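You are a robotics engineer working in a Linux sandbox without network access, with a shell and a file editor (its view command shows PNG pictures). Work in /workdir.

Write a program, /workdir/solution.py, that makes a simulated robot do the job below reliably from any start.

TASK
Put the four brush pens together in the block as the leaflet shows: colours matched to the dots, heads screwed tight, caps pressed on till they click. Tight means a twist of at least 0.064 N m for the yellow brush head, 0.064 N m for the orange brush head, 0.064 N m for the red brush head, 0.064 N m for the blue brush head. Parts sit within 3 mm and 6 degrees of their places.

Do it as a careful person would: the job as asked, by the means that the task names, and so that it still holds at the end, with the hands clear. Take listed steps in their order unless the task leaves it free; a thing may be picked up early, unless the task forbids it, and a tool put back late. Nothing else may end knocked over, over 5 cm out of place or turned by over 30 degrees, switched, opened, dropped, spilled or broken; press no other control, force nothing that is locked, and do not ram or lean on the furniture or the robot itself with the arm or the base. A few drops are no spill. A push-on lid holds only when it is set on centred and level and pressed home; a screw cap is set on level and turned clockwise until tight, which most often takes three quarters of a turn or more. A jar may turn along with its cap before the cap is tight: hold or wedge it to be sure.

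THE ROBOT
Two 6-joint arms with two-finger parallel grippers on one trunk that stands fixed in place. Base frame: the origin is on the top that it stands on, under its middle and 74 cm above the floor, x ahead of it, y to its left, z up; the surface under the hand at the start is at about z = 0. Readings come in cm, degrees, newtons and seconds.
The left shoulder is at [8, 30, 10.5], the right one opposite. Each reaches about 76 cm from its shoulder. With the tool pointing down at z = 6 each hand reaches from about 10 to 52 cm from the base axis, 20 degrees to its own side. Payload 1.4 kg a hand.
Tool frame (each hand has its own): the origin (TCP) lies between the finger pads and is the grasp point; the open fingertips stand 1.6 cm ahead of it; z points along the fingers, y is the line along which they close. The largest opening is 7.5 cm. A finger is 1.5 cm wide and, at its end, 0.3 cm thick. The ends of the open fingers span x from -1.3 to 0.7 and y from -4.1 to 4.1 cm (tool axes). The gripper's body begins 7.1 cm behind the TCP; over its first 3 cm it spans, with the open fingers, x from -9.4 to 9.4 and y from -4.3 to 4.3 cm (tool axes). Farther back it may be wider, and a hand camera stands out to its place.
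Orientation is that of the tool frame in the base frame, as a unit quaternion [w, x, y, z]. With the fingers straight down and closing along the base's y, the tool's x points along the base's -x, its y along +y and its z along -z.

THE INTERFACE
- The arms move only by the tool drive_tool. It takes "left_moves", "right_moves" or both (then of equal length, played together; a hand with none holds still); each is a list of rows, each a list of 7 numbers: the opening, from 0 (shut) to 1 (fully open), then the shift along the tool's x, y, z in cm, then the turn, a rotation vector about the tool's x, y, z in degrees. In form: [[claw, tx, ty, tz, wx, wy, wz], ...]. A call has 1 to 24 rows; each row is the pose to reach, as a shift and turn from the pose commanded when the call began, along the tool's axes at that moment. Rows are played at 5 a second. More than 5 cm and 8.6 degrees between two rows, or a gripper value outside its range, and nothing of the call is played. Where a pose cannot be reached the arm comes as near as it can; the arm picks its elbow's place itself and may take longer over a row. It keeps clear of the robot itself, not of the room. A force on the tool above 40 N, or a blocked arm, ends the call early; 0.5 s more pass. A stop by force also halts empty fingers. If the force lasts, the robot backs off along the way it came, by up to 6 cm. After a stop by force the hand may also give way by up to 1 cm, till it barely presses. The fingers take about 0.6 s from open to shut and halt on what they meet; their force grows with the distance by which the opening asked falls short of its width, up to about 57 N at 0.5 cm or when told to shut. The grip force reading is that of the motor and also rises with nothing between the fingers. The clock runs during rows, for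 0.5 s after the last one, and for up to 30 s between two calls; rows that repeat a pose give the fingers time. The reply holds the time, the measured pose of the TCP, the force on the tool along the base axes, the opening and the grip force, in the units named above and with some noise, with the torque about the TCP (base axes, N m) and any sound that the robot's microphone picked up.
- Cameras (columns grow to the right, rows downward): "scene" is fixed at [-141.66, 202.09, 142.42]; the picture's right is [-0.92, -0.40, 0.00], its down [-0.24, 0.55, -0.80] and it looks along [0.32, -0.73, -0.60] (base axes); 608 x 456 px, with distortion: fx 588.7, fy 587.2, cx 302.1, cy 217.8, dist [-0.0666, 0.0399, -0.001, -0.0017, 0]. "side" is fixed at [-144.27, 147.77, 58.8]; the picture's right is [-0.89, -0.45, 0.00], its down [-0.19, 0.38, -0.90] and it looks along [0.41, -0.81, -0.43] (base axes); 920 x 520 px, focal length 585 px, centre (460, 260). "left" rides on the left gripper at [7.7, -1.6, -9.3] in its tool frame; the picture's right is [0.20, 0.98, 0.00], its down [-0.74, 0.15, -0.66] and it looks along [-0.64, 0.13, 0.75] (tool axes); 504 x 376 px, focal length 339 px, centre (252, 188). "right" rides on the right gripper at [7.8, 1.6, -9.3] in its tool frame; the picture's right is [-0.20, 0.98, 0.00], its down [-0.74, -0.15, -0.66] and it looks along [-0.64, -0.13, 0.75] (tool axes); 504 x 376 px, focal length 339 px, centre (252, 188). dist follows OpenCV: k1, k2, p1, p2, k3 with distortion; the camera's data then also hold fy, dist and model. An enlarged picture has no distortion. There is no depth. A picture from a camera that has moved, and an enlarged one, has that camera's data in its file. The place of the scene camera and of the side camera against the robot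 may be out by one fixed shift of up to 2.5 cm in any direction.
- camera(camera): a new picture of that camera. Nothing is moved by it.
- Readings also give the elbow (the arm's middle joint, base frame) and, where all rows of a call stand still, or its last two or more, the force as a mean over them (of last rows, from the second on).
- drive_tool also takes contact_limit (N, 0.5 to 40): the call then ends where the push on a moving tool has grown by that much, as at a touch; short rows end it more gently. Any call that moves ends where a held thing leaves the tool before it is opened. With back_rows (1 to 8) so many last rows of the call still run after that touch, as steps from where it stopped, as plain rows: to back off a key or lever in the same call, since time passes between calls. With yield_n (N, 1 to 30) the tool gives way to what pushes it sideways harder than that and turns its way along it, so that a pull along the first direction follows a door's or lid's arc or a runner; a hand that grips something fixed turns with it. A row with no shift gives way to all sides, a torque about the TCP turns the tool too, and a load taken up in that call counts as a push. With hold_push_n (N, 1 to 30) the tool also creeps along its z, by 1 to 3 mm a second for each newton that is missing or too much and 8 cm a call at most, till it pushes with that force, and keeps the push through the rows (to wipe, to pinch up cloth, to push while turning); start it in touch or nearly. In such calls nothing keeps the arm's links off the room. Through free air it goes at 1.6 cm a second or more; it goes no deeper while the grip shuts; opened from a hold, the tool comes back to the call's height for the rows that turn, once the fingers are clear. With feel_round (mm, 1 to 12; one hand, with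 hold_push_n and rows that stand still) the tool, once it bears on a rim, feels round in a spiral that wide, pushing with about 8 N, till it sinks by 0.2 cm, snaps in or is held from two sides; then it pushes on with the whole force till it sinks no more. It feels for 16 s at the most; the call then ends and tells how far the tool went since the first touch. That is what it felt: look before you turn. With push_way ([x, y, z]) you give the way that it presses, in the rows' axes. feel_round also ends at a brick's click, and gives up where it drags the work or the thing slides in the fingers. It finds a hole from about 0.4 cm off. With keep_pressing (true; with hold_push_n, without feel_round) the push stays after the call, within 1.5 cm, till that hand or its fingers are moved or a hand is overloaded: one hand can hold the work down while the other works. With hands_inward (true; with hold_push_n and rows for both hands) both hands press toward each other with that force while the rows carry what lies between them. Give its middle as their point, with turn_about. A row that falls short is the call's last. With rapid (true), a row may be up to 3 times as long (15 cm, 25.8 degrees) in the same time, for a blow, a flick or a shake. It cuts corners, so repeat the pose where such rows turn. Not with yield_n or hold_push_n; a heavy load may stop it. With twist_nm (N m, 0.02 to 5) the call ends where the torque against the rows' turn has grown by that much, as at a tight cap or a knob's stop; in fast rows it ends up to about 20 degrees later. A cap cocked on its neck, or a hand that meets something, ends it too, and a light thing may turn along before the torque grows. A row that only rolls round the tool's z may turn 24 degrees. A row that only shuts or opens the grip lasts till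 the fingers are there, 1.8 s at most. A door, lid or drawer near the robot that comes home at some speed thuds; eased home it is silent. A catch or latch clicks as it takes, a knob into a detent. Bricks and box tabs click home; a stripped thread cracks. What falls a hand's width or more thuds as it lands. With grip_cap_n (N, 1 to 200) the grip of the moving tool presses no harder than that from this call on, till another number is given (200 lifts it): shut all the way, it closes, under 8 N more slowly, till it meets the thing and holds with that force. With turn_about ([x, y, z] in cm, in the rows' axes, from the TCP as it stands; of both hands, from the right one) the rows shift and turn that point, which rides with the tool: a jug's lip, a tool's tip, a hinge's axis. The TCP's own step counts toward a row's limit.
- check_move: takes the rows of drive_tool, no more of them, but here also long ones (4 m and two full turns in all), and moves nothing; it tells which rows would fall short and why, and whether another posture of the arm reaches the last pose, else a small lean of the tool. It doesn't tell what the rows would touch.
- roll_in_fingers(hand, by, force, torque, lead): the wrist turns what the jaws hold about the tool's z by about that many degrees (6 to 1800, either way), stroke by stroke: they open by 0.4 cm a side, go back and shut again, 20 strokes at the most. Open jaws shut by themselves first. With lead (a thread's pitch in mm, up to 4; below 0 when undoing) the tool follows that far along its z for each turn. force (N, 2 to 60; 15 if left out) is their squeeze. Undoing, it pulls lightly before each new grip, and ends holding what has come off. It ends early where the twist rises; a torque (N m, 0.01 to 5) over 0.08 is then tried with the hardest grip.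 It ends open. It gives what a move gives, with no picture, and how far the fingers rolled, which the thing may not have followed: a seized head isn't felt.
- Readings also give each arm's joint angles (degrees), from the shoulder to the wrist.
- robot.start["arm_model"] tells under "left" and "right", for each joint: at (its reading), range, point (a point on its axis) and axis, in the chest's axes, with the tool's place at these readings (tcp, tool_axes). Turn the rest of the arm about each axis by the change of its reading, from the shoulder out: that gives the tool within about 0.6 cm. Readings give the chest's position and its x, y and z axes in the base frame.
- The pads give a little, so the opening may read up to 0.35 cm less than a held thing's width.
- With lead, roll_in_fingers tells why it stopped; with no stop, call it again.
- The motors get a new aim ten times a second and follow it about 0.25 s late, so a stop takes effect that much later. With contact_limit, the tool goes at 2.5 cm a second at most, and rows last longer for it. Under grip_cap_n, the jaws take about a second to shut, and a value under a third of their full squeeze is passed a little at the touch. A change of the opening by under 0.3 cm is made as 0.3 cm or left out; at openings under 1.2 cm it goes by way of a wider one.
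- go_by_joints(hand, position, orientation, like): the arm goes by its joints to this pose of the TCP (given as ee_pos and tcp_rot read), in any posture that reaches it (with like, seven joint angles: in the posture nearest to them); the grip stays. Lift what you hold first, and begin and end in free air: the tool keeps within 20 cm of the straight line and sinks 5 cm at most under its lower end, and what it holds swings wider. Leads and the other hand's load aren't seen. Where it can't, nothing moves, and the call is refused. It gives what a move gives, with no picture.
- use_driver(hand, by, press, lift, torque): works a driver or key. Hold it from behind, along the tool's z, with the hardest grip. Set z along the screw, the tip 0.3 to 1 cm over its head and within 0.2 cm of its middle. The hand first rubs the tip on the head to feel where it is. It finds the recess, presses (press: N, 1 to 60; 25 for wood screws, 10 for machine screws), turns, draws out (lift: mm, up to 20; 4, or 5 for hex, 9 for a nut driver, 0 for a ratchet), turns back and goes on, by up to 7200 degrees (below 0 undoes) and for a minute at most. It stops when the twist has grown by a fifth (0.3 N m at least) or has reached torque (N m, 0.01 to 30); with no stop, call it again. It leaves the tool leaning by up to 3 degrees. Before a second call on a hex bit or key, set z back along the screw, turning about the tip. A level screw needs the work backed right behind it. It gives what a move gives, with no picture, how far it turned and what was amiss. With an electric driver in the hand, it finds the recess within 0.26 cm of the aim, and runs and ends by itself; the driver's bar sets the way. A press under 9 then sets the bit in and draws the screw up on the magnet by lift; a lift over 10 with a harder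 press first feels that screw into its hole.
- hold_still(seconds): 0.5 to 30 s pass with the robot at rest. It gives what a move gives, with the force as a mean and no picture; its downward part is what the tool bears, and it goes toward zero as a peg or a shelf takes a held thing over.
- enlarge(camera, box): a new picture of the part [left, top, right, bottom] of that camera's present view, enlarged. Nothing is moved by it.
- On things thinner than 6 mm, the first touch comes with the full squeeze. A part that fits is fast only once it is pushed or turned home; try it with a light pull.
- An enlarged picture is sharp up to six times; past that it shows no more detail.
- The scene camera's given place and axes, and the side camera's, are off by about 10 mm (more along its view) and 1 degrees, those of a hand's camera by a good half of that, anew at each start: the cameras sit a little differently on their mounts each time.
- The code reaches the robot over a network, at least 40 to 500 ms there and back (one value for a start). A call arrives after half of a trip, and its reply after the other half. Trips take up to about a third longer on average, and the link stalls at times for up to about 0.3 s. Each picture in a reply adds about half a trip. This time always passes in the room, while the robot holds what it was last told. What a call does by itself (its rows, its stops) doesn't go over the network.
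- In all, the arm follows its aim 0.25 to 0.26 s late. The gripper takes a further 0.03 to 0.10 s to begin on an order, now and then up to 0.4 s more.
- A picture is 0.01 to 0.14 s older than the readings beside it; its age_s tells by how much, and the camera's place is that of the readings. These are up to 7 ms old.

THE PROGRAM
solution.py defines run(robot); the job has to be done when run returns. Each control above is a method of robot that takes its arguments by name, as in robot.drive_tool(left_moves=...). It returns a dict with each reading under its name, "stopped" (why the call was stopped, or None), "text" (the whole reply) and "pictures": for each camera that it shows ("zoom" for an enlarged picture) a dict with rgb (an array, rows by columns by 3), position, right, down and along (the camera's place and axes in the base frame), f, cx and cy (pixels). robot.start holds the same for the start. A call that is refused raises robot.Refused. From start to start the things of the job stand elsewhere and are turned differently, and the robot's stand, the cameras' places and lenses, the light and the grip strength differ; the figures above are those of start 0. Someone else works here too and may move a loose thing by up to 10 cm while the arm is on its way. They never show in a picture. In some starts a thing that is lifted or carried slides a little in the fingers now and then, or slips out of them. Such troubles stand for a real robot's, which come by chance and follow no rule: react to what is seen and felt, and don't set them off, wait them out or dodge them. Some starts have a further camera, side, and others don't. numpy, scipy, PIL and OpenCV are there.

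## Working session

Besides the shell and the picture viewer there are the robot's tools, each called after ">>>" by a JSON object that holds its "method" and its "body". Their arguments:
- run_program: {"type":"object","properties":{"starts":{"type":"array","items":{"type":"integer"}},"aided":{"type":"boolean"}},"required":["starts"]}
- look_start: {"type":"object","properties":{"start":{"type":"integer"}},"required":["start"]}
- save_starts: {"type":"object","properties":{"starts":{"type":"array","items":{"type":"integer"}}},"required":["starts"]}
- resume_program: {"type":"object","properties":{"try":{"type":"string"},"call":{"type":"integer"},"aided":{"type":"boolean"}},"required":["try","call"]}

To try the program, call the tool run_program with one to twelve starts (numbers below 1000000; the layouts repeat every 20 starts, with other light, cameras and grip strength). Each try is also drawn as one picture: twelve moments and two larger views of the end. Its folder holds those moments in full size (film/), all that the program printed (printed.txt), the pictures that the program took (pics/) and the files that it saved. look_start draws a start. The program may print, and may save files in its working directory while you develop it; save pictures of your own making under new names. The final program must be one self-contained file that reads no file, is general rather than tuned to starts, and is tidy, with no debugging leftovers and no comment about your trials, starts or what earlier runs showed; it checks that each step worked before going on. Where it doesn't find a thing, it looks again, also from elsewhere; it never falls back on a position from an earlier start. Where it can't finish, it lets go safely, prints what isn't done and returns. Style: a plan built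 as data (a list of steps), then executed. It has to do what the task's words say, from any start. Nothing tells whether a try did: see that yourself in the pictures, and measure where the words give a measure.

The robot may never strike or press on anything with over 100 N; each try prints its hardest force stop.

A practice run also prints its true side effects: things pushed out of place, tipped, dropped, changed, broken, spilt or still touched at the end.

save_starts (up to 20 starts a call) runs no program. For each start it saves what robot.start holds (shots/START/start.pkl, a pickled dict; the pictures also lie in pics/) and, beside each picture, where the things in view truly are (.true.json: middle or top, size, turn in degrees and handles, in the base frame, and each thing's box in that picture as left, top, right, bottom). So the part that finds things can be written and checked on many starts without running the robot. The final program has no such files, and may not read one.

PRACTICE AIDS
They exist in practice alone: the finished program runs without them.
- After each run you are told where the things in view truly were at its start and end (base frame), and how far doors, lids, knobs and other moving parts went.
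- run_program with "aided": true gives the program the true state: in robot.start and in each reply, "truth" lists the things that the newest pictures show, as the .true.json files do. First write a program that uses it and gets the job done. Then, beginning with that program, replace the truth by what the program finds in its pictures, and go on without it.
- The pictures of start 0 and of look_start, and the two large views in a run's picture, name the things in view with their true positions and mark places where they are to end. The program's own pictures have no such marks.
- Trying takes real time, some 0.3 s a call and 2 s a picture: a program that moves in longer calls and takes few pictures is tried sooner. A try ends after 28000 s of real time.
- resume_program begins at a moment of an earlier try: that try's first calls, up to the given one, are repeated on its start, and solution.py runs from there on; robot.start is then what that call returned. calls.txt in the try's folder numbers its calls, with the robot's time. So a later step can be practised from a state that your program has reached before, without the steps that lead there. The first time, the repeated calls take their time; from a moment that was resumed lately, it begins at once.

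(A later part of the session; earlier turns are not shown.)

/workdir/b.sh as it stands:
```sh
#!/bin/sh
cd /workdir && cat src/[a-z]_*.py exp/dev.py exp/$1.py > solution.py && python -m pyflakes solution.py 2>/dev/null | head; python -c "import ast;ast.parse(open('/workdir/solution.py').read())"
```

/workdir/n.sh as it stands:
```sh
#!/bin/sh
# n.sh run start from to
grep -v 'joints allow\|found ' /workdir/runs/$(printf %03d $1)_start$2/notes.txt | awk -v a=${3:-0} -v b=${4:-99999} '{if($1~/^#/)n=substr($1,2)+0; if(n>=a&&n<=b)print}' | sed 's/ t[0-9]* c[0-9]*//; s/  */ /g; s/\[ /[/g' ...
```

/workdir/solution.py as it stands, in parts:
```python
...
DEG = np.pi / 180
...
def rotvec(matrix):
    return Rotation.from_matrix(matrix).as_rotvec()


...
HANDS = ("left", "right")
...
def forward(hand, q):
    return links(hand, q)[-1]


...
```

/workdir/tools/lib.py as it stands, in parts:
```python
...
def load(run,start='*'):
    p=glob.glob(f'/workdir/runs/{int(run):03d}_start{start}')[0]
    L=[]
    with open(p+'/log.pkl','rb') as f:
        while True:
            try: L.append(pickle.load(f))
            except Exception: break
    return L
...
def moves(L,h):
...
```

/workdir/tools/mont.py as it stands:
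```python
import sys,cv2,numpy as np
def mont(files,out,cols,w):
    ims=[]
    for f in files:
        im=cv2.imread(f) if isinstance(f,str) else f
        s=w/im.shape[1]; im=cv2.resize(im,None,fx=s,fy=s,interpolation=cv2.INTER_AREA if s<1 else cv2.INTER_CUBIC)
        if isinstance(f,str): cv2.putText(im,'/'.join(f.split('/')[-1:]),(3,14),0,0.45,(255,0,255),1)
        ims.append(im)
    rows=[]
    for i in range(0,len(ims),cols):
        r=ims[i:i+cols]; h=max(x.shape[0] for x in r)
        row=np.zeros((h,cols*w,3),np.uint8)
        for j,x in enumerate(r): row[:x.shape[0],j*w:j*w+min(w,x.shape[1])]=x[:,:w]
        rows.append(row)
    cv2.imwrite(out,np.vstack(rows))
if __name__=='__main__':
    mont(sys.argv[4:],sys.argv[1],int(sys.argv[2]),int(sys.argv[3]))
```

>>> {"method": "resume_program", "body": {"try": "009_start1", "call": 113}}

```text
start 1: the program ran to its end; ended at 217 s after 27 calls; force stops 0; side effects: pens blue ink is still touched; picture: runs/011_start1/film.png
truly, at the start (base frame, cm): yellow pen barrel middle [46.1, 29.6, 5.6], turned -94.0 degrees; yellow ink cartridge middle [42.5, -25.9, 5.9], turned -94.0 degrees; orange pen barrel middle [45.4, 19.2, 5.6], turned -94.0 degrees; orange ink cartridge middle [41.8, -36.3, 5.9], turned -94.0 degrees; red pen barrel middle [46.4, 34.8, 5.6], turned -94.0 degrees; red ink cartridge middle [42.8, -20.7, 5.9], turned -94.0 degrees; blue pen barrel middle [45.7, 24.4, 5.6], turned -94.0 degrees; blue ink cartridge middle [42.1, -31.1, 5.9], turned -94.0 degrees; yellow brush head middle [39.8, 30.4, 1.9], turned 151.0 degrees; yellow brush cap middle [21.9, -28.7, 1.9], turned 156.0 degrees; orange brush head middle [25.9, 19.9, 1.9], turned 24.0 degrees; orange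 brush cap middle [28.4, -34.2, 1.9], turned 153.0 degrees; red brush head middle [38.8, 36.5, 1.9], turned 157.0 degrees; red brush cap middle [22.2, -0.9, 1.9], turned -9.0 degrees; blue brush head middle [29.7, 3.0, 1.9], turned 93.0 degrees; blue brush cap middle [23.4, -37.1, 1.9], turned -123.0 degrees
truly, at the end (base frame, cm): yellow pen barrel middle [46.1, 29.6, 5.6], turned -94.0 degrees; yellow ink cartridge middle [42.5, -25.9, 5.9], turned -94.0 degrees; orange pen barrel middle [36.9, 2.5, 6.4], turned -94.0 degrees; orange ink cartridge middle [41.8, -36.3, 5.9], turned -94.0 degrees; red pen barrel middle [46.4, 34.8, 5.6], turned -94.0 degrees; red ink cartridge middle [42.8, -20.7, 5.9], turned -94.0 degrees; blue pen barrel middle [36.3, -8.6, 6.4], turned 176.0 degrees; blue ink cartridge middle [36.5, -8.7, 11.9], turned -88.0 degrees; yellow brush head middle [39.8, 30.4, 1.9], turned 151.0 degrees; yellow brush cap middle [21.9, -28.7, 1.9], turned 156.0 degrees; orange brush head middle [25.9, 19.9, 1.9], turned 24.0 degrees; orange brush cap middle [28.4, -34.2, 1.9], turned 153.0 degrees; red brush head middle [38.8, 36.5, 1.9], turned 157.0 degrees; red brush cap middle [22.2, -0.9, 1.9], turned -9.0 degrees; blue brush head middle [29.7, 3.0, 1.9], turned 93.0 degrees; blue brush cap middle [23.4, -37.1, 1.9], turned -123.0 degrees
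0 [ 0.06  0.01 -0.05] [-0.49  0.13  6.17] 1.08
1 [ 0.16  0.05 -0.11] [-1.57 -0.85  5.37] 1.08
2 [ 0.19  0.11 -0.17] [-1.59 -1.2   6.1 ] 1.06
3 [ 0.16  0.11 -0.19] [-0.88 -0.94  5.75] 1.08
4 [ 0.18  0.09 -0.24] [-0.98 -0.86  7.45] 1.08
5 [ 0.23 -0.01 -0.27] [-0.86 -0.44  9.05] 1.08
6 [ 0.2   0.07 -0.42] [-1.58 -1.44  8.45] 1.08
7 [ 0.13  0.03 -0.54] [-0.04 -0.35 10.06] 1.08
8 [ 0.22  0.07 -0.72] [-1.06 -1.01  9.19] 1.08
9 [ 0.11  0.09 -0.83] [ 0.08 -0.27 10.15] 1.08
10 [ 0.06  0.1  -0.95] [-0.46 -0.08  9.57] 1.08
11 [ 0.1  -0.02 -1.1 ] [-0.87 -1.38  8.62] 1.08
12 [ 0.04 -0.01 -1.39] [0.23 0.2  9.65] 1.08
13 [ 0.03  0.02 -1.51] [ 0.26  0.   10.02] 1.08
14 [ 0.05 -0.07 -1.66] [-0.74 -0.61  8.47] 1.08
15 [-0.06  0.06 -1.8 ] [-0.3  -0.73  8.9 ] 1.08
16 [ 0.    0.   -2.08] [ 0.09 -0.49 10.14] 1.08
17 [-0.06  0.11 -2.3 ] [ 0.17 -1.06  9.64] 1.08
18 [-0.04  0.06 -2.5 ] [-0.01 -0.09  9.59] 1.08
19 [ 0.04 -0.01 -2.75] [ 0.28  0.16 10.04] 1.08
20 [ 0.08 -0.05 -2.79] [-0.24 -0.24  9.64] 1.08
21 [ 0.1  -0.06 -2.96] [-0.31 -0.17 10.25] 1.08
22 [ 0.03  0.02 -3.17] [-0.21  0.01 10.12] 1.08
23 [ 0.06  0.01 -3.38] [-0.4  -0.33 10.54] 1.08
```

```bash
cd /workdir
cat > /tmp/a.py <<'E'
exec(open('/workdir/tools/lib.py').read())
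def jac(h,q):
    T=forward(h,q+1e-5*np.eye(7,6)); return np.hstack([(T[:6,:3,3]-T[6,:3,3])/100,rotvec(T[:6,:3,:3]@T[6,:3,:3].T)])/1e-5
for name,L,hs in (('1',load(9,1)[:114]+load(11,1)[1:],HANDS),('1b',load(9,1),['right']),('6',load(9,6),['left']),('14',load(9,14),['left']),('0',load(8,0),['left']),('13',load(8,13),['left'])):
  for h in hs:
    X=[];Y=[]
    for i,Q,q,r,k in moves(L,h):
        X.append((q-Q[-1])/DEG); Y.append(jac(h,q)@np.r_[r.get(h+'_mean force') or r[h+'_wrist_force'],r[h+'_wrist_torque']])
    X=np.array(X);Y=np.array(Y); K=(Y*Y).sum(0)/(X*Y).sum(0); print(name,h,'Nm/deg',K,'max',abs(Y).max(0),'res',(X-Y/K).std(0))
E
python /tmp/a.py | sed 's/  */ /g'
```

```text
1 left Nm/deg [12.54 15.26 4.25 -1.19 2.91 0.31] max [1.5 2.27 1.63 0.78 0.36 0.12] res [0.15 0.22 0.22 0.51 0.45 0.28]
1 right Nm/deg [11.77 6.82 7.8 0.33 0.22 0.33] max [0.76 3.69 3.7 1.18 0.56 0.12] res [0.14 0.17 0.25 1.06 0.58 0.41]
1b right Nm/deg [11.34 20.35 5.15 -9.21 0.76 0.42] max [0.76 3.19 3.41 1.01 0.51 0.18] res [0.13 0.21 0.27 0.81 0.54 0.42]
6 left Nm/deg [25.2 8.51 6.04 -1.62 2.06 0.21] max [1.13 2.48 1.96 0.7 0.27 0.14] res [0.18 0.24 0.24 0.42 0.47 0.43]
14 left Nm/deg [31.56 23.12 4.93 -1.93 -1.22 0.24] max [0.89 3.73 2.95 0.71 0.32 0.16] res [0.19 0.21 0.29 0.66 0.49 0.4 ]
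0 left Nm/deg [-17.96 8.39 4.28 -0.5 0.35 3.24] max [0.45 7.3 4.89 0.55 0.27 0.08] res [0.13 0.27 0.38 0.65 0.36 0.58]
13 left Nm/deg [ 2.56 6.82 4.6 -0.59 0.38 -0.48] max [0.51 5.78 3.78 0.62 0.23 0.08] res [0.18 0.3 0.42 0.65 0.34 0.32]
```

```bash
cd /workdir && cat > /tmp/a.py <<'E'
exec(open('/workdir/tools/lib.py').read())
def jac(h,q):
    T=forward(h,q+1e-5*np.eye(7,6)); return np.hstack([(T[:6,:3,3]-T[6,:3,3])/100,rotvec(T[:6,:3,:3]@T[6,:3,:3].T)])/1e-5
for L,h,sel in ((load(9,1)[:114]+load(11,1)[1:],'right',range(111,140,3)),(load(9,1),'right',(125,149,164)),(load(8,0),'left',range(58,70)),(load(9,14),'left',(62,63))):
    for i,Q,q,r,k in moves(L,h):
        F=np.array(r.get(h+'_mean force') or r[h+'_wrist_force'])
        if i in sel and F[2]>3: print(i,(q-Q[-1])/DEG,jac(h,q)[:,:3]@F,F,r[h+'_wrist_torque'])
E
python /tmp/a.py | sed 's/  */ /g'
```

```text
117 [ 0.01 -0.45 0.07 -1.07 -0.71 0.46] [-0.03 -2.31 -1.86 -0.27 -0.28 0.04] [-1.59 -1.2 6.1 ] [-0.03, 0.1, 0.04]
120 [ 0.04 -0.38 -0.52 -1.74 -1.6 0.19] [ 0.05 -3.25 -3.1 -0.81 -0.35 -0. ] [-0.86 -0.44 9.05] [-0.05, 0.12, 0.03]
123 [-0. -0.31 -0.45 -2.93 -2.19 0.12] [-0.09 -3.34 -3.05 -0.7 -0.42 0.03] [-1.06 -1.01 9.19] [-0.1, 0.09, -0.03]
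126 [ 0.06 -0.27 -0.76 -3.18 -2.52 -0.08] [-0.24 -3.13 -2.82 -0.61 -0.46 0.04] [-0.87 -1.38 8.62] [-0.06, 0.0, -0.01]
129 [-0.11 -0.56 -0.41 -3.66 -2.47 0.04] [-0.03 -3.02 -2.88 -0.73 -0.36 0.01] [-0.74 -0.61 8.47] [-0.07, -0.01, -0.01]
132 [ 0.05 -0.76 -0.12 -3.97 -2.1 0.31] [-0.36 -3.4 -3.37 -0.93 -0.55 0.03] [ 0.17 -1.06 9.64] [-0.03, 0.01, 0.0]
135 [ 0.01 -0.54 -0.6 -3.59 -2.26 0.4 ] [-0.02 -3.38 -3.41 -0.98 -0.4 -0.01] [-0.24 -0.24 9.64] [-0.03, 0.04, -0.01]
138 [-0.22 -0.3 -0.88 -3.53 -2.15 0.53] [-0.02 -3.7 -3.7 -1.04 -0.43 -0.01] [-0.4 -0.33 10.54] [-0.02, 0.0, 0.01]
125 [-0.06 -0.35 -0.42 -1.96 -1.35 0.37] [-0.14 -3.38 -3.6 -1.2 -0.44 -0.02] [ 0.5 -0.1 9.6] [-0.08, 0.18, 0.02]
149 [-0.04 -0.28 -0.55 -2.07 -1.43 0.65] [-0.2 -2.88 -2.94 -0.92 -0.49 0.01] [-0.4 -0.9 8. ] [-0.07, 0.18, 0.02]
164 [ 0.04 -0.4 -0.38 -2.52 -1.72 0.9 ] [-0.31 -2.18 -1.9 -0.47 -0.53 0.07] [-1.4 -2. 5.8] [-0.08, 0.12, 0.0]
59 [ 0.06 -0.5 -0.54 1.34 -0.51 -0.48] [-0.4 -4.38 -3.24 -0.3 -0.02 0.01] [-2.84 1.5 12.91] [-0.02, 0.1, -0.04]
60 [ 0.04 -1.01 -0.75 1.79 -0.47 -0.52] [-0.47 -7.45 -5.04 -0.12 0.07 -0.03] [-5.67 4.27 22.22] [0.08, 0.14, 0.02]
62 [ 0.07 -0.09 -0.24 0.47 -0.16 0.26] [ 0.85 -2.42 -2.14 -0.63 -0.06 -0.06] [1.4 1.4 6. ] [0.19, 0.08, 0.04]
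63 [-0. -0.12 -0.54 0.6 -0.36 0.38] [ 0.67 -3.25 -2.32 -0.4 -0.28 0.01] [-0.2 2.7 7.9] [0.17, 0.06, 0.0]
```

```bash
cd /workdir && ls -la . src exp tools && cat b.sh n.sh && wc -l src/*.py
```

```text
.:
total 140
drwxr-xr-x 10 agent agent  4096 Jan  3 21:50 .
drwxr-xr-x 22 root  root   4096 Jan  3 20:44 ..
-rwxr-xr-x  1 agent agent   203 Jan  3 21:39 b.sh
drwxr-xr-x  2 agent agent  4096 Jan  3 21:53 exp
-rwxr-xr-x  1 agent agent   270 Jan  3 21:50 n.sh
drwxr-xr-x  2 agent agent  4096 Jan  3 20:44 pics
drwxr-xr-x 16 agent agent  4096 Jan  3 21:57 runs
drwxr-xr-x 28 agent agent  4096 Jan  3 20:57 shots
-rw-r--r--  1 agent agent 87511 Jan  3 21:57 solution.py
drwxr-xr-x  2 agent agent  4096 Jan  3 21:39 src
drwxr-xr-x  3 agent agent  4096 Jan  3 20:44 start0
drwxr-xr-x  2 agent agent  4096 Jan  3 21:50 tools
drwxr-xr-x  2 agent agent  4096 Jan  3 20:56 view

exp:
total 40
drwxr-xr-x  2 agent agent 4096 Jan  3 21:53 .
drwxr-xr-x 10 agent agent 4096 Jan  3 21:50 ..
-rw-r--r--  1 agent agent 1841 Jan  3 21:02 common.py
-rw-r--r--  1 agent agent 2800 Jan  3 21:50 dev.py
-rw-r--r--  1 agent agent  951 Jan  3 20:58 e1.py
-rw-r--r--  1 agent agent 1136 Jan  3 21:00 e2.py
-rw-r--r--  1 agent agent 2321 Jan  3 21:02 e3.py
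-rw-r--r--  1 agent agent 1466 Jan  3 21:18 e4.py
-rw-r--r--  1 agent agent  506 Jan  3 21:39 e5.py
-rw-r--r--  1 agent agent  447 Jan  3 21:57 e6.py

src:
total 112
drwxr-xr-x  2 agent agent  4096 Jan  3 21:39 .
drwxr-xr-x 10 agent agent  4096 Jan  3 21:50 ..
-rw-r--r--  1 agent agent  5121 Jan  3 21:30 a_kin.py
-rw-r--r--  1 agent agent  6096 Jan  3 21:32 b_space.py
-rw-r--r--  1 agent agent 14547 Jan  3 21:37 c_vision.py
-rw-r--r--  1 agent agent  8315 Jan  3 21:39 d_things.py
-rw-r--r--  1 agent agent 11261 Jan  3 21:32 e_arm.py
-rw-r--r--  1 agent agent  5690 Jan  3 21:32 f_find.py
-rw-r--r--  1 agent agent 12071 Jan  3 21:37 g_cell.py
-rw-r--r--  1 agent agent  6564 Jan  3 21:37 h_grasp.py
-rw-r--r--  1 agent agent  6242 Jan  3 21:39 i_measure.py
-rw-r--r--  1 agent agent  8357 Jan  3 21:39 j_handle.py

tools:
total 48
drwxr-xr-x  2 agent agent 4096 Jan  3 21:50 .
drwxr-xr-x 10 agent agent 4096 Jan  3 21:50 ..
-rw-r--r--  1 agent agent 3181 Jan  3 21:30 errfit.py
-rw-r--r--  1 agent agent 2306 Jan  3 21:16 fingerfit.py
-rw-r--r--  1 agent agent 1927 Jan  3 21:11 geo.py
-rw-r--r--  1 agent agent 1725 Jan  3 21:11 geofit.py
-rw-r--r--  1 agent agent 3715 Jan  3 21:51 lib.py
-rw-r--r--  1 agent agent  766 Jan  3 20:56 mont.py
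-rw-r--r--  1 agent agent 2985 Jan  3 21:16 partfit.py
-rw-r--r--  1 agent agent  371 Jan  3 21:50 pics.py
-rw-r--r--  1 agent agent 1355 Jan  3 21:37 plantest.py
-rw-r--r--  1 agent agent 1161 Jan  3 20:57 summ.py
#!/bin/sh
cd /workdir && cat src/[a-z]_*.py exp/dev.py exp/$1.py > solution.py && python -m pyflakes solution.py 2>/dev/null | head; python -c "import ast;ast.parse(open('/workdir/solution.py').read())"
#!/bin/sh
# n.sh run start from to
grep -v 'joints allow\|found ' /workdir/runs/$(printf %03d $1)_start$2/notes.txt | awk -v a=${3:-0} -v b=${4:-99999} '{if($1~/^#/)n=substr($1,2)+0; if(n>=a&&n<=b)print}' | sed 's/ t[0-9]* c[0-9]*//; s/  */ /g; s/\[ /[/g' | cut -c1-200
  152 src/a_kin.py
  121 src/b_space.py
  281 src/c_vision.py
  172 src/d_things.py
  222 src/e_arm.py
  103 src/f_find.py
  232 src/g_cell.py
  129 src/h_grasp.py
  130 src/i_measure.py
  176 src/j_handle.py
 1718 total
```

```bash
cd /workdir && cat src/a_kin.py src/b_space.py src/d_things.py
```

```text
import itertools

import cv2
import numpy as np
from scipy import ndimage, optimize
from scipy.spatial import ConvexHull
from scipy.spatial.transform import Rotation

# ---------------------------------------------------------------- geometry
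# Lengths are in cm and angles in radians; a pose is a 4 x 4 matrix.

DEG = np.pi / 180
EX, EY, EZ = np.eye(3)


def unit(v):
    v = np.asarray(v, float)
    return v / np.maximum(np.linalg.norm(v, axis=-1, keepdims=True), 1e-12)


def rot(vector):
    return Rotation.from_rotvec(vector).as_matrix()


def rotvec(matrix):
    return Rotation.from_matrix(matrix).as_rotvec()


def pose(position=(0, 0, 0), axes=np.eye(3)):
    position, axes = np.asarray(position, float), np.asarray(axes, float)
    out = np.zeros(np.broadcast_shapes(position.shape[:-1], axes.shape[:-2]) + (4, 4))
    out[..., :3, :3], out[..., :3, 3], out[..., 3, 3] = axes, position, 1
    return out


def inv(frame):
    back = np.swapaxes(frame[..., :3, :3], -1, -2)
    return pose(-(back @ frame[..., :3, 3:])[..., 0], back)


def apply(frame, points):
    return np.asarray(points, float) @ frame[:3, :3].T + frame[:3, 3]


def shifted(frame, shift):
    out = frame.copy()
    out[..., :3, 3] += shift
    return out


def nudge(six):
    """The small pose with shift six[:3] and rotation vector six[3:]."""
    return pose(six[:3], rot(six[3:]))


def as_six(frame):
    return np.concatenate([frame[:3, 3], rotvec(frame[:3, :3])])


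def wrap(angle):
    return (angle + np.pi) % (2 * np.pi) - np.pi


def about(axis, angle):
    """Rotations about a coordinate axis (0, 1 or 2), for any array of angles."""
    angle = np.asarray(angle, float)
    out = np.zeros(angle.shape + (3, 3))
    i, j = (axis + 1) % 3, (axis + 2) % 3
    out[..., axis, axis] = 1
    out[..., i, i] = out[..., j, j] = np.cos(angle)
    out[..., j, i] = np.sin(angle)
    out[..., i, j] = -out[..., j, i]
    return out


# -------------------------------------------------------------- kinematics
# Joints: swing, shoulder, elbow, wrist pitch, wrist side swing, roll.

HANDS = ("left", "right")
SIDE = {"left": 1, "right": -1}
OTHER = {"left": "right", "right": "left"}
DOWN = np.diag([-1.0, 1.0, -1.0])
SHOULDER_OUT, UPPER_ARM, WRIST = 2.0, 26.4, 7.4
FOREARM, FOREARM_BEND = np.hypot(24.5, 6.0), np.arctan2(6.0, 24.5)
WRIST_TO_TCP = np.array([4.4, 0.0, 16.63])
LOW = np.array([-148, -88, 2, -88, -88, -118]) * DEG
HIGH = np.array([148, 118, 175, 88, 88, 118]) * DEG


def arm_root(hand):
    return np.array([6.0, 30.0 * SIDE[hand], 10.5])


def joints_from_reading(hand, angles):
    a, s = np.asarray(angles) * DEG, SIDE[hand]
    return np.array([-s * a[0], a[1], a[3], a[4], s * (a[5] - np.pi / 2), s * a[6]])


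def reading_from_joints(hand, q):
    s = SIDE[hand]
    return [float(a / DEG) for a in (-s * q[0], q[1], 0, q[2], q[3], s * q[4] + np.pi / 2, s * q[5])]


def links(hand, q):
    """Shoulder, elbow, both wrist centres and the tool's pose, for any array of joints."""
    q = np.asarray(q, float)
    out = np.stack([np.cos(q[..., 0]), np.sin(q[..., 0]), 0 * q[..., 0]], -1)

    def along(angle):
        return out * np.sin(angle)[..., None] + EZ * np.cos(angle)[..., None]

    pitch = q[..., 1] + q[..., 2] + q[..., 3]
    shoulder = arm_root(hand) + SHOULDER_OUT * out
    elbow = shoulder + UPPER_ARM * along(q[..., 1])
    wrist = elbow + FOREARM * along(q[..., 1] + q[..., 2] - FOREARM_BEND)
    knuckle = wrist + WRIST * along(pitch)
    axes = about(2, q[..., 0]) @ about(1, pitch - np.pi) @ about(0, q[..., 4]) @ about(2, q[..., 5]) @ DOWN
    return shoulder, elbow, wrist, knuckle, pose(knuckle + axes @ WRIST_TO_TCP, axes)


def forward(hand, q):
    return links(hand, q)[-1]


def solve(hand, tool):
    """Joints for any array of tool poses, and the room (radians) that they leave to their limits."""
    axes = tool[..., :3, :3]
    knuckle = tool[..., :3, 3] - axes @ WRIST_TO_TCP - arm_root(hand)
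    swing = np.arctan2(knuckle[..., 1], knuckle[..., 0])
    m = about(2, -swing) @ axes @ DOWN
    side = -np.arcsin(np.clip(m[..., 1, 2], -1, 1))
    pitch = np.arctan2(m[..., 0, 2], m[..., 2, 2]) + np.pi
    roll = np.arctan2(m[..., 1, 0], m[..., 1, 1])
    out = np.hypot(knuckle[..., 0], knuckle[..., 1]) - SHOULDER_OUT - WRIST * np.sin(pitch)
    up = knuckle[..., 2] - WRIST * np.cos(pitch)
    cosine = (out ** 2 + up ** 2 - UPPER_ARM ** 2 - FOREARM ** 2) / (2 * UPPER_ARM * FOREARM)
    bend = np.arccos(np.clip(cosine, -1, 1))
    shoulder = np.arctan2(out, up) - np.arctan2(FOREARM * np.sin(bend), UPPER_ARM + FOREARM * np.cos(bend))
    elbow = bend + FOREARM_BEND
    q = np.stack([swing, shoulder, elbow, pitch - shoulder - elbow, side, roll], -1)
    room = np.minimum(q - LOW, HIGH - q).min(-1)
    return q, np.minimum(room, (bend - 15 * DEG) / 2 - np.maximum(cosine - 1, 0))


def reading_pose(reply, hand):
    w, x, y, z = reply[hand + "_tcp_rot"]
    return pose(reply[hand + "_ee_pos"], Rotation.from_quat([x, y, z, w]).as_matrix())


def quaternion(axes):
    x, y, z, w = Rotation.from_matrix(axes).as_quat()
    return [float(w), float(x), float(y), float(z)]


# --------------------------------------------------------------- free space
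# An arm is a set of balls; the bench is a list of boxes and cylinders.

MAX_OPEN = 7.5
FINGER_BALLS = np.array([  # tool x, tool z, radius
    (x, z, radius) for z, radius, front, back, count in (
        (1.35, 0.18, 0.42, -0.5, 2), (0.7, 0.21, 0.45, -1.0, 3), (0.0, 0.26, 0.4, -1.55, 3),
        (-0.9, 0.33, 0.33, -2.3, 4), (-2.0, 0.5, 0.2, -3.2, 4), (-3.3, 0.75, -0.1, -4.2, 4),
        (-4.8, 1.0, -0.35, -5.3, 4), (-6.2, 1.15, -0.5, -8.3, 4)) for x in np.linspace(front, back, count)])
BODY_BALLS = np.array(  # tool x, y, z, radius
    [(x, y, -8.1, 1.15) for x in (-8.4, -6.4, -4.4, -2.4, -0.5) for y in (-3.2, 0.0, 3.2) if y or x in (-8.4, -0.5)]
    + [(-4.4, 0.0, z, 3.2) for z in (-11.0, -14.0, -17.5)] + [(-8.2, 0.0, -10.3, 1.5)])
CAMERA_BALLS = np.array([(8.7, -1.8, -10.7, 1.8), (6.0, -1.3, -11.4, 0.8), (4.0, -1.0, -11.7, 0.8),
                         (2.0, -0.7, -12.0, 0.8), (0.0, -0.3, -12.2, 0.8)])
N_FINGER = 2 * len(FINGER_BALLS)


def hand_balls(hand, width, load=None):
    """Balls of the hand in the tool's frame: fingers first, then body, camera and load."""
    x, z, r = FINGER_BALLS.T
    fingers = [np.stack([x, s * (width / 2 + r), z, r], 1) for s in (1, -1)]
    camera = CAMERA_BALLS * [1, SIDE[hand], 1, 1]
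    return np.vstack(fingers + [BODY_BALLS, camera] + ([] if load is None else [load]))


def arm_balls(hand, q, local):
    """Centres (n, k, 3) and radii (k) of the hand's balls and the links' for joints (n, 6)."""
    shoulder, elbow, wrist, knuckle, tool = links(hand, q)
    on_hand = local[:, :3] @ np.swapaxes(tool[:, :3, :3], 1, 2) + tool[:, None, :3, 3]
    motor = (about(2, q[:, 0]) @ about(1, q[:, 1:4].sum(1) - np.pi))[:, :, 0]
    crook = elbow + 6.0 * (about(2, q[:, 0]) @ about(1, q[:, 1:3].sum(1) - np.pi / 2))[:, :, 2]
    centres = [knuckle + 5.6 * motor, (wrist + knuckle) / 2, wrist]
    centres += [wrist + t * (crook - wrist) for t in (0.2, 0.4, 0.6, 0.8)]
    centres += [elbow + t * (shoulder - elbow) for t in (0.0, 0.25)]
    radii = [4.0, 3.6, 4.0, 3.6, 3.6, 3.8, 4.2, 5.5, 4.8]
    return np.concatenate([on_hand, np.stack(centres, 1)], 1), np.concatenate([local[:, 3], radii])


class Solid:
    """A box (three half sizes) or a cylinder along z (radius, half length) about its frame."""

    def __init__(self, frame, half):
        self.centre, self.axes, self.half = frame[:3, 3], frame[:3, :3], np.asarray(half, float)
        self.extent = np.abs(self.axes) @ self.half[[0, -2, -1]]

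    def distance(self, points):
        local = np.abs((points - self.centre) @ self.axes)
        if len(self.half) == 2:
            local = np.stack([np.hypot(local[..., 0], local[..., 1]), local[..., 2]], -1)
        over = local - self.half
        return np.linalg.norm(np.maximum(over, 0), axis=-1) + np.minimum(over.max(-1), 0)

    def blocks(self, eye, points, grow=0.0):
        """Whether its bounding box lies between the eye and each point."""
        start, way = (eye - self.centre) @ self.axes, (points - eye) @ self.axes
        way = np.where(np.abs(way) < 1e-9, 1e-9, way)
        half = self.half[[0, -2, -1]] + grow
        a, b = (-half - start) / way, (half - start) / way
        near, far = np.minimum(a, b).max(-1), np.maximum(a, b).min(-1)
        return (near < far) & (far > 0) & (near < 1)


def gaps(centres, radii, solids, far=5.0):
    """The free distance of each ball from the solids, up to far."""
    points = centres.reshape(-1, 3)
    size = np.broadcast_to(radii, centres.shape[:-1]).ravel()
    gap = np.full(len(points), far)
    for solid in solids:
        near = np.flatnonzero(np.abs(points[:, 1] - solid.centre[1]) < solid.extent[1] + size + gap)
        reach = (size + gap)[near, None]
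        near = near[(np.abs(points[near] - solid.centre) < solid.extent + reach).all(1)]
        gap[near] = np.minimum(gap[near], solid.distance(points[near]) - size[near])
    return gap.reshape(centres.shape[:-1])


def ball_gaps(centres, radii, others, other_radii):
    """The least distance between each set of balls and one other set."""
    squares = (centres ** 2).sum(-1)[..., None] + (others ** 2).sum(-1) - 2 * centres @ others.T
    return (np.sqrt(np.maximum(squares, 0)) - radii[:, None] - other_radii).min((-1, -2))


def balls_block(eye, points, centres, radii):
    """Whether any ball lies on the line of sight from an eye to each point."""
    way = points - eye
    to_ball = centres - np.asarray(eye)[..., None, :]
    t = np.clip((to_ball * way[:, None]).sum(-1) / (way ** 2).sum(-1)[:, None], 0, 1)
    return (np.linalg.norm(to_ball - t[..., None] * way[:, None], axis=-1) < radii).any(1)


def joint_line(a, b, step=2.0 * DEG):
    count = int(np.ceil(np.abs(b - a).max() / step)) + 1
    return a + np.linspace(0, 1, max(count, 2))[:, None] * (b - a)


def find_path(start, goal, free, rng, tries=400):
    """Corner points of a free path in joint space (two growing trees), or None."""
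    def clear(a, b):
        line = joint_line(a, b)
        return free(line[::5]).all() and free(line).all()

    if clear(start, goal):
        return [start, goal]
    spread = np.array([25, 25, 25, 35, 30, 30]) * DEG
    raised = (start + goal) / 2 - np.array([0, 15, 0, 10, 0, 0]) * DEG
    samples = np.clip(raised + rng.normal(size=(tries, 6)) * spread * rng.uniform(0.2, 1.5, (tries, 1)),
                      LOW + 6 * DEG, HIGH - 6 * DEG)
    samples = samples[(samples[:, 2] > 40 * DEG) & free(samples)]
    samples = samples[np.argsort(np.linalg.norm(samples - start, axis=1) + np.linalg.norm(samples - goal, axis=1))]
    trees = ([[start]], [[goal]])
    for sample in samples[:150]:
        grown = []
        for tree in trees:
            nearest = sorted(tree[1:], key=lambda path: np.abs(path[-1] - sample).max())[:2]
            grown.append(next((path + [sample] for path in tree[:1] + nearest if clear(path[-1], sample)), None))
            if grown[-1]:
                tree.append(grown[-1])
        if all(grown):
            return grown[0] + grown[1][-2::-1]
    return None


# -------------------------------------------------------------------- things
# A part's frame has its origin at the foot and z toward the top. The bench's frame lies on the
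# table under the block's middle, with x away from the robot and y along the row of holes.

KINDS = ("barrel", "cartridge", "head", "cap")
LENGTH = {"barrel": 8.6, "cartridge": 9.2, "head": 5.8, "cap": 3.7}
RADIUS = {"barrel": 0.87, "cartridge": 0.58, "head": 1.08, "cap": 0.99}
MAT_HALF, MAT_TOP = (14.95, 40.97), 0.9
BLOCK_HALF, BLOCK_TOP, HOLE_HALF = (3.6, 11.59), 4.9, 0.96
HOLES = [(0.6, y) for y in (8.4, 2.8, -2.8, -8.4)]
DOTS = [(-2.1, y) for _, y in HOLES]
RACKS = {"barrel": ((2.5, 10.73), (8.0, 27.8), 3.5), "cartridge": ((2.0, 10.73), (8.0, -27.8), 4.3)}
SLOTS = {kind: [(x, y + 5.2 * (i - 1.5), 1.3) for i in range(4)] for kind, (_, (x, y), _) in RACKS.items()}
PEGS, PEG_RADIUS, PEG_TOP = [(-4.0, y) for slots in SLOTS.values() for _, y, _ in slots], 0.52, 1.95
ROOM = [Solid(pose((-3, 0, 35)), (7, 35)), Solid(pose((0, -88, 35)), (100, 15, 100))] + [
    Solid(pose(arm_root(hand) - 3.5 * EZ), (6.5, 7)) for hand in HANDS]
TABLE = Solid(pose((0, 0, -50)), (200, 200, 50))


def ring(radius, z, centre=(0, 0)):
    angles = np.arange(20) * np.pi / 10
    return np.stack([centre[0] + radius * np.cos(angles), centre[1] + radius * np.sin(angles), z + 0 * angles], 1)


def lathe(*profile, centre=(0, 0)):
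    return np.vstack([ring(radius, z, centre) for radius, z in profile])


def slab(half, heights, centre=(0, 0)):
    xs, ys = (np.linspace(-h, h, int(h / 1.5) + 2) for h in half)
    return np.array([(centre[0] + x, centre[1] + y, z) for z in heights for x in xs for y in ys
                     if abs(x) == half[0] or abs(y) == half[1]])


def box(frame, half, top, centre=(0, 0)):
    return Solid(frame @ pose((*centre, top / 2 - 1)), (*half, top / 2 + 1))


def part_pieces(kind, colour):
    if kind == "barrel":
        square = [(a * x, b * y, z) for z in (0, 8.0) for a in (1, -1) for b in (1, -1)
                  for x, y in ((0.86, 0.71), (0.71, 0.86))]
        return [Piece(square, colour), Piece(lathe((0.8, 8.0), (0.8, 8.6)), colour),
                Piece(ring(0.64, 8.6), "hole", EZ, 0.3)]
    if kind == "cartridge":
        return [Piece(lathe((0.57, 0), (0.57, 6.77)), colour), Piece(lathe((0.6, 6.77), (0.6, 7.58)), "white"),
                Piece(lathe((0.57, 7.58), (0.57, 9.03), (0.37, 9.21)), colour)]
    if kind == "head":
        return [Piece(lathe((1.1, 0), (1.1, 2.77)), "grey"),
                Piece(lathe((0.72, 2.77), (0.72, 3.58), (0.46, 3.97)), colour),
                Piece(lathe((0.34, 3.97), (0.39, 4.7), (0.04, 5.8)), "white")]
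    return [Piece(lathe((1.0, 0), (1.0, 3.31), (0.83, 3.69)), colour)]


def finger_pieces(s):
    def piece(weight, *rows):
        return Piece([(x, s * y, z) for x, z, *ys in rows for y in ys], "black", weight=weight)

    return [piece(1, (0.667, 1.431, -0.035, 0.24), (-0.412, 1.382, -0.035, 0.23), (-0.749, 1.182, -0.035, 0.23),
                  (-4.491, -3, 0.166, 0.4), (0.655, -1.155, 0.166, 0.722)),
            piece(1, (0.655, -1.155, 0.166, 0.722), (0.666, -3, 0.166, 1.471), (-3, -3, 0.2, 0.4)),
            piece(0, (-4.59, -3, 0, 0.5), (0.72, -2.95, 0, 1.52), (-1.9, -5.5, 0, 2.2), (-5.8, -4, 0, 1),
                  (0.7, -5.5, 0, 2.3), (0.7, -7, 0, 2.3), (-7.5, -7, 0, 2.2))]


FINGERS = {s: finger_pieces(s) for s in (1, -1)}
PALM = [Piece(slab((5.2, 4.3), (-7.1, -9.3), (-4.3, 0)), "black", weight=0),
        Piece(lathe((3.2, -9.3), (3.2, -20), centre=(-4.4, 0)), "black", weight=0)]
FURNITURE = ([Piece(slab(MAT_HALF, [MAT_TOP]), "mat", EZ, 0.5)]
             + [Piece(slab(half, (MAT_TOP, top), centre), "wood") for half, centre, top in RACKS.values()]
             + [Piece(lathe((PEG_RADIUS, MAT_TOP), (PEG_RADIUS, PEG_TOP), centre=peg), "wood") for peg in PEGS])
BLOCK = ([Piece(slab(BLOCK_HALF, (1.43, BLOCK_TOP)), "wood")]
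         + [Piece(slab((HOLE_HALF, HOLE_HALF), [BLOCK_TOP], hole), "hole", EZ) for hole in HOLES]
         + [Piece(ring(0.79, BLOCK_TOP, dot), "paint", EZ) for dot in DOTS])


def lying_axes(heading):
    """The axes of a part that lies with its top toward the heading; its x points down."""
    return about(2, heading) @ about(1, np.pi / 2)


class Part:
    def __init__(self, kind, colour):
        self.kind, self.colour, self.name = kind, colour, f"{colour} {kind}"
        self.length, self.radius, self.pieces = LENGTH[kind], RADIUS[kind], part_pieces(kind, colour)
        self.frame = self.last_seen = None
        self.held = False

    def point(self, height):
        return apply(self.frame, (0, 0, height))

    @property
    def middle(self):
        return self.point(self.length / 2)

    @property
    def upright(self):
        return self.frame[2, 2] > 0.8

    def solids(self, frame=None):
        frame, r = self.frame if frame is None else frame, self.radius
        if self.kind == "head":
            return [Solid(frame @ pose((0, 0, 1.4)), (r, 1.4)), Solid(frame @ pose((0, 0, 4.3)), (0.6, 1.5))]
        half = (r, r, self.length / 2) if self.kind == "barrel" else (r, self.length / 2)
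        return [Solid(frame @ pose((0, 0, self.length / 2)), half)]

    def balls(self, frame):
        heights = np.linspace(0.6 * self.radius, self.length - 0.6 * self.radius, int(self.length) + 1)
        return np.column_stack([apply(frame, heights[:, None] * EZ), np.full(len(heights), 1.2 * self.radius)])

    def spread(self, frame, shift, turn):
        """Ways for a fit to move it: shifts along the base's axes and turns about its own."""
        out = np.zeros((6, 6))
        out[:3, :3] = np.diag(np.broadcast_to(shift, 3))
        out[3:, 3:] = frame[:3, :3] * np.broadcast_to(turn, 3) * DEG
        return out if self.kind == "barrel" else out[:, :5]


class Bench:
    """All that is known of the work place."""

    def __init__(self):
        self.frame = self.block = None
        self.parts = {(kind, colour): Part(kind, colour) for kind in KINDS for colour in COLOURS}
        self.dot_votes = np.zeros((len(COLOURS), len(DOTS)))

    def resting(self, skip=()):
        return [p for p in self.parts.values() if p.frame is not None and not p.held and p not in skip]

    def missing(self):
        return [p for p in self.parts.values() if p.frame is None]

    @property
    def leaflet(self):
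        return box(self.frame, (10, 26.5), 27.5, (28.1, 0))

    def ground(self):
        return [TABLE] + ([] if self.frame is None else [box(self.frame, MAT_HALF, MAT_TOP)])

    def obstacles(self, skip=()):
        if self.frame is None:
            return ROOM + [box(np.eye(4), (30, 70), 12.0, (48, 0)), box(np.eye(4), (10, 45), 29.0, (54, 0))]
        out = ROOM + [self.leaflet, box(self.block, np.add(BLOCK_HALF, 0.1), BLOCK_TOP)]
        out += [Solid(self.frame @ pose((*peg, 0)), (PEG_RADIUS, PEG_TOP)) for peg in PEGS]
        unseen = {part.kind for part in self.missing()}
        for kind, (half, centre, top) in RACKS.items():
            out.append(box(self.frame, half, 10.6 if kind in unseen else top, centre))
        return out + [solid for part in self.resting(skip) for solid in part.solids()]

    def bodies(self, skip=()):
        return [(FURNITURE, self.frame), (BLOCK, self.block)] + [(p.pieces, p.frame) for p in self.resting(skip)]

    def unseen_slots(self):
        """Stand-ins for what may still stand unseen in the racks."""
        unseen, feet = {part.kind for part in self.missing()}, [part.point(0) for part in self.resting()]
        frames = [(kind, self.frame @ pose(slot)) for kind in unseen & set(SLOTS) for slot in SLOTS[kind]]
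        return [(self.parts[kind, COLOURS[0]].pieces, frame) for kind, frame in frames
                if all(np.linalg.norm(foot - frame[:3, 3]) > 1 for foot in feet)]

    def inside_mat(self, point):
        """How far a point is inside the mat's edge, seen from above."""
        return (MAT_HALF - np.abs(apply(inv(self.frame), point)[..., :2])).min(-1)

    def level(self, point):
        return MAT_TOP if self.inside_mat(point) > 0 else 0.0

    def hole(self, colour):
        """Where the hole beside the dot of this colour is, in the block's frame."""
        _, dots = optimize.linear_sum_assignment(-self.dot_votes)
        return HOLES[dots[COLOURS.index(colour)]]
```

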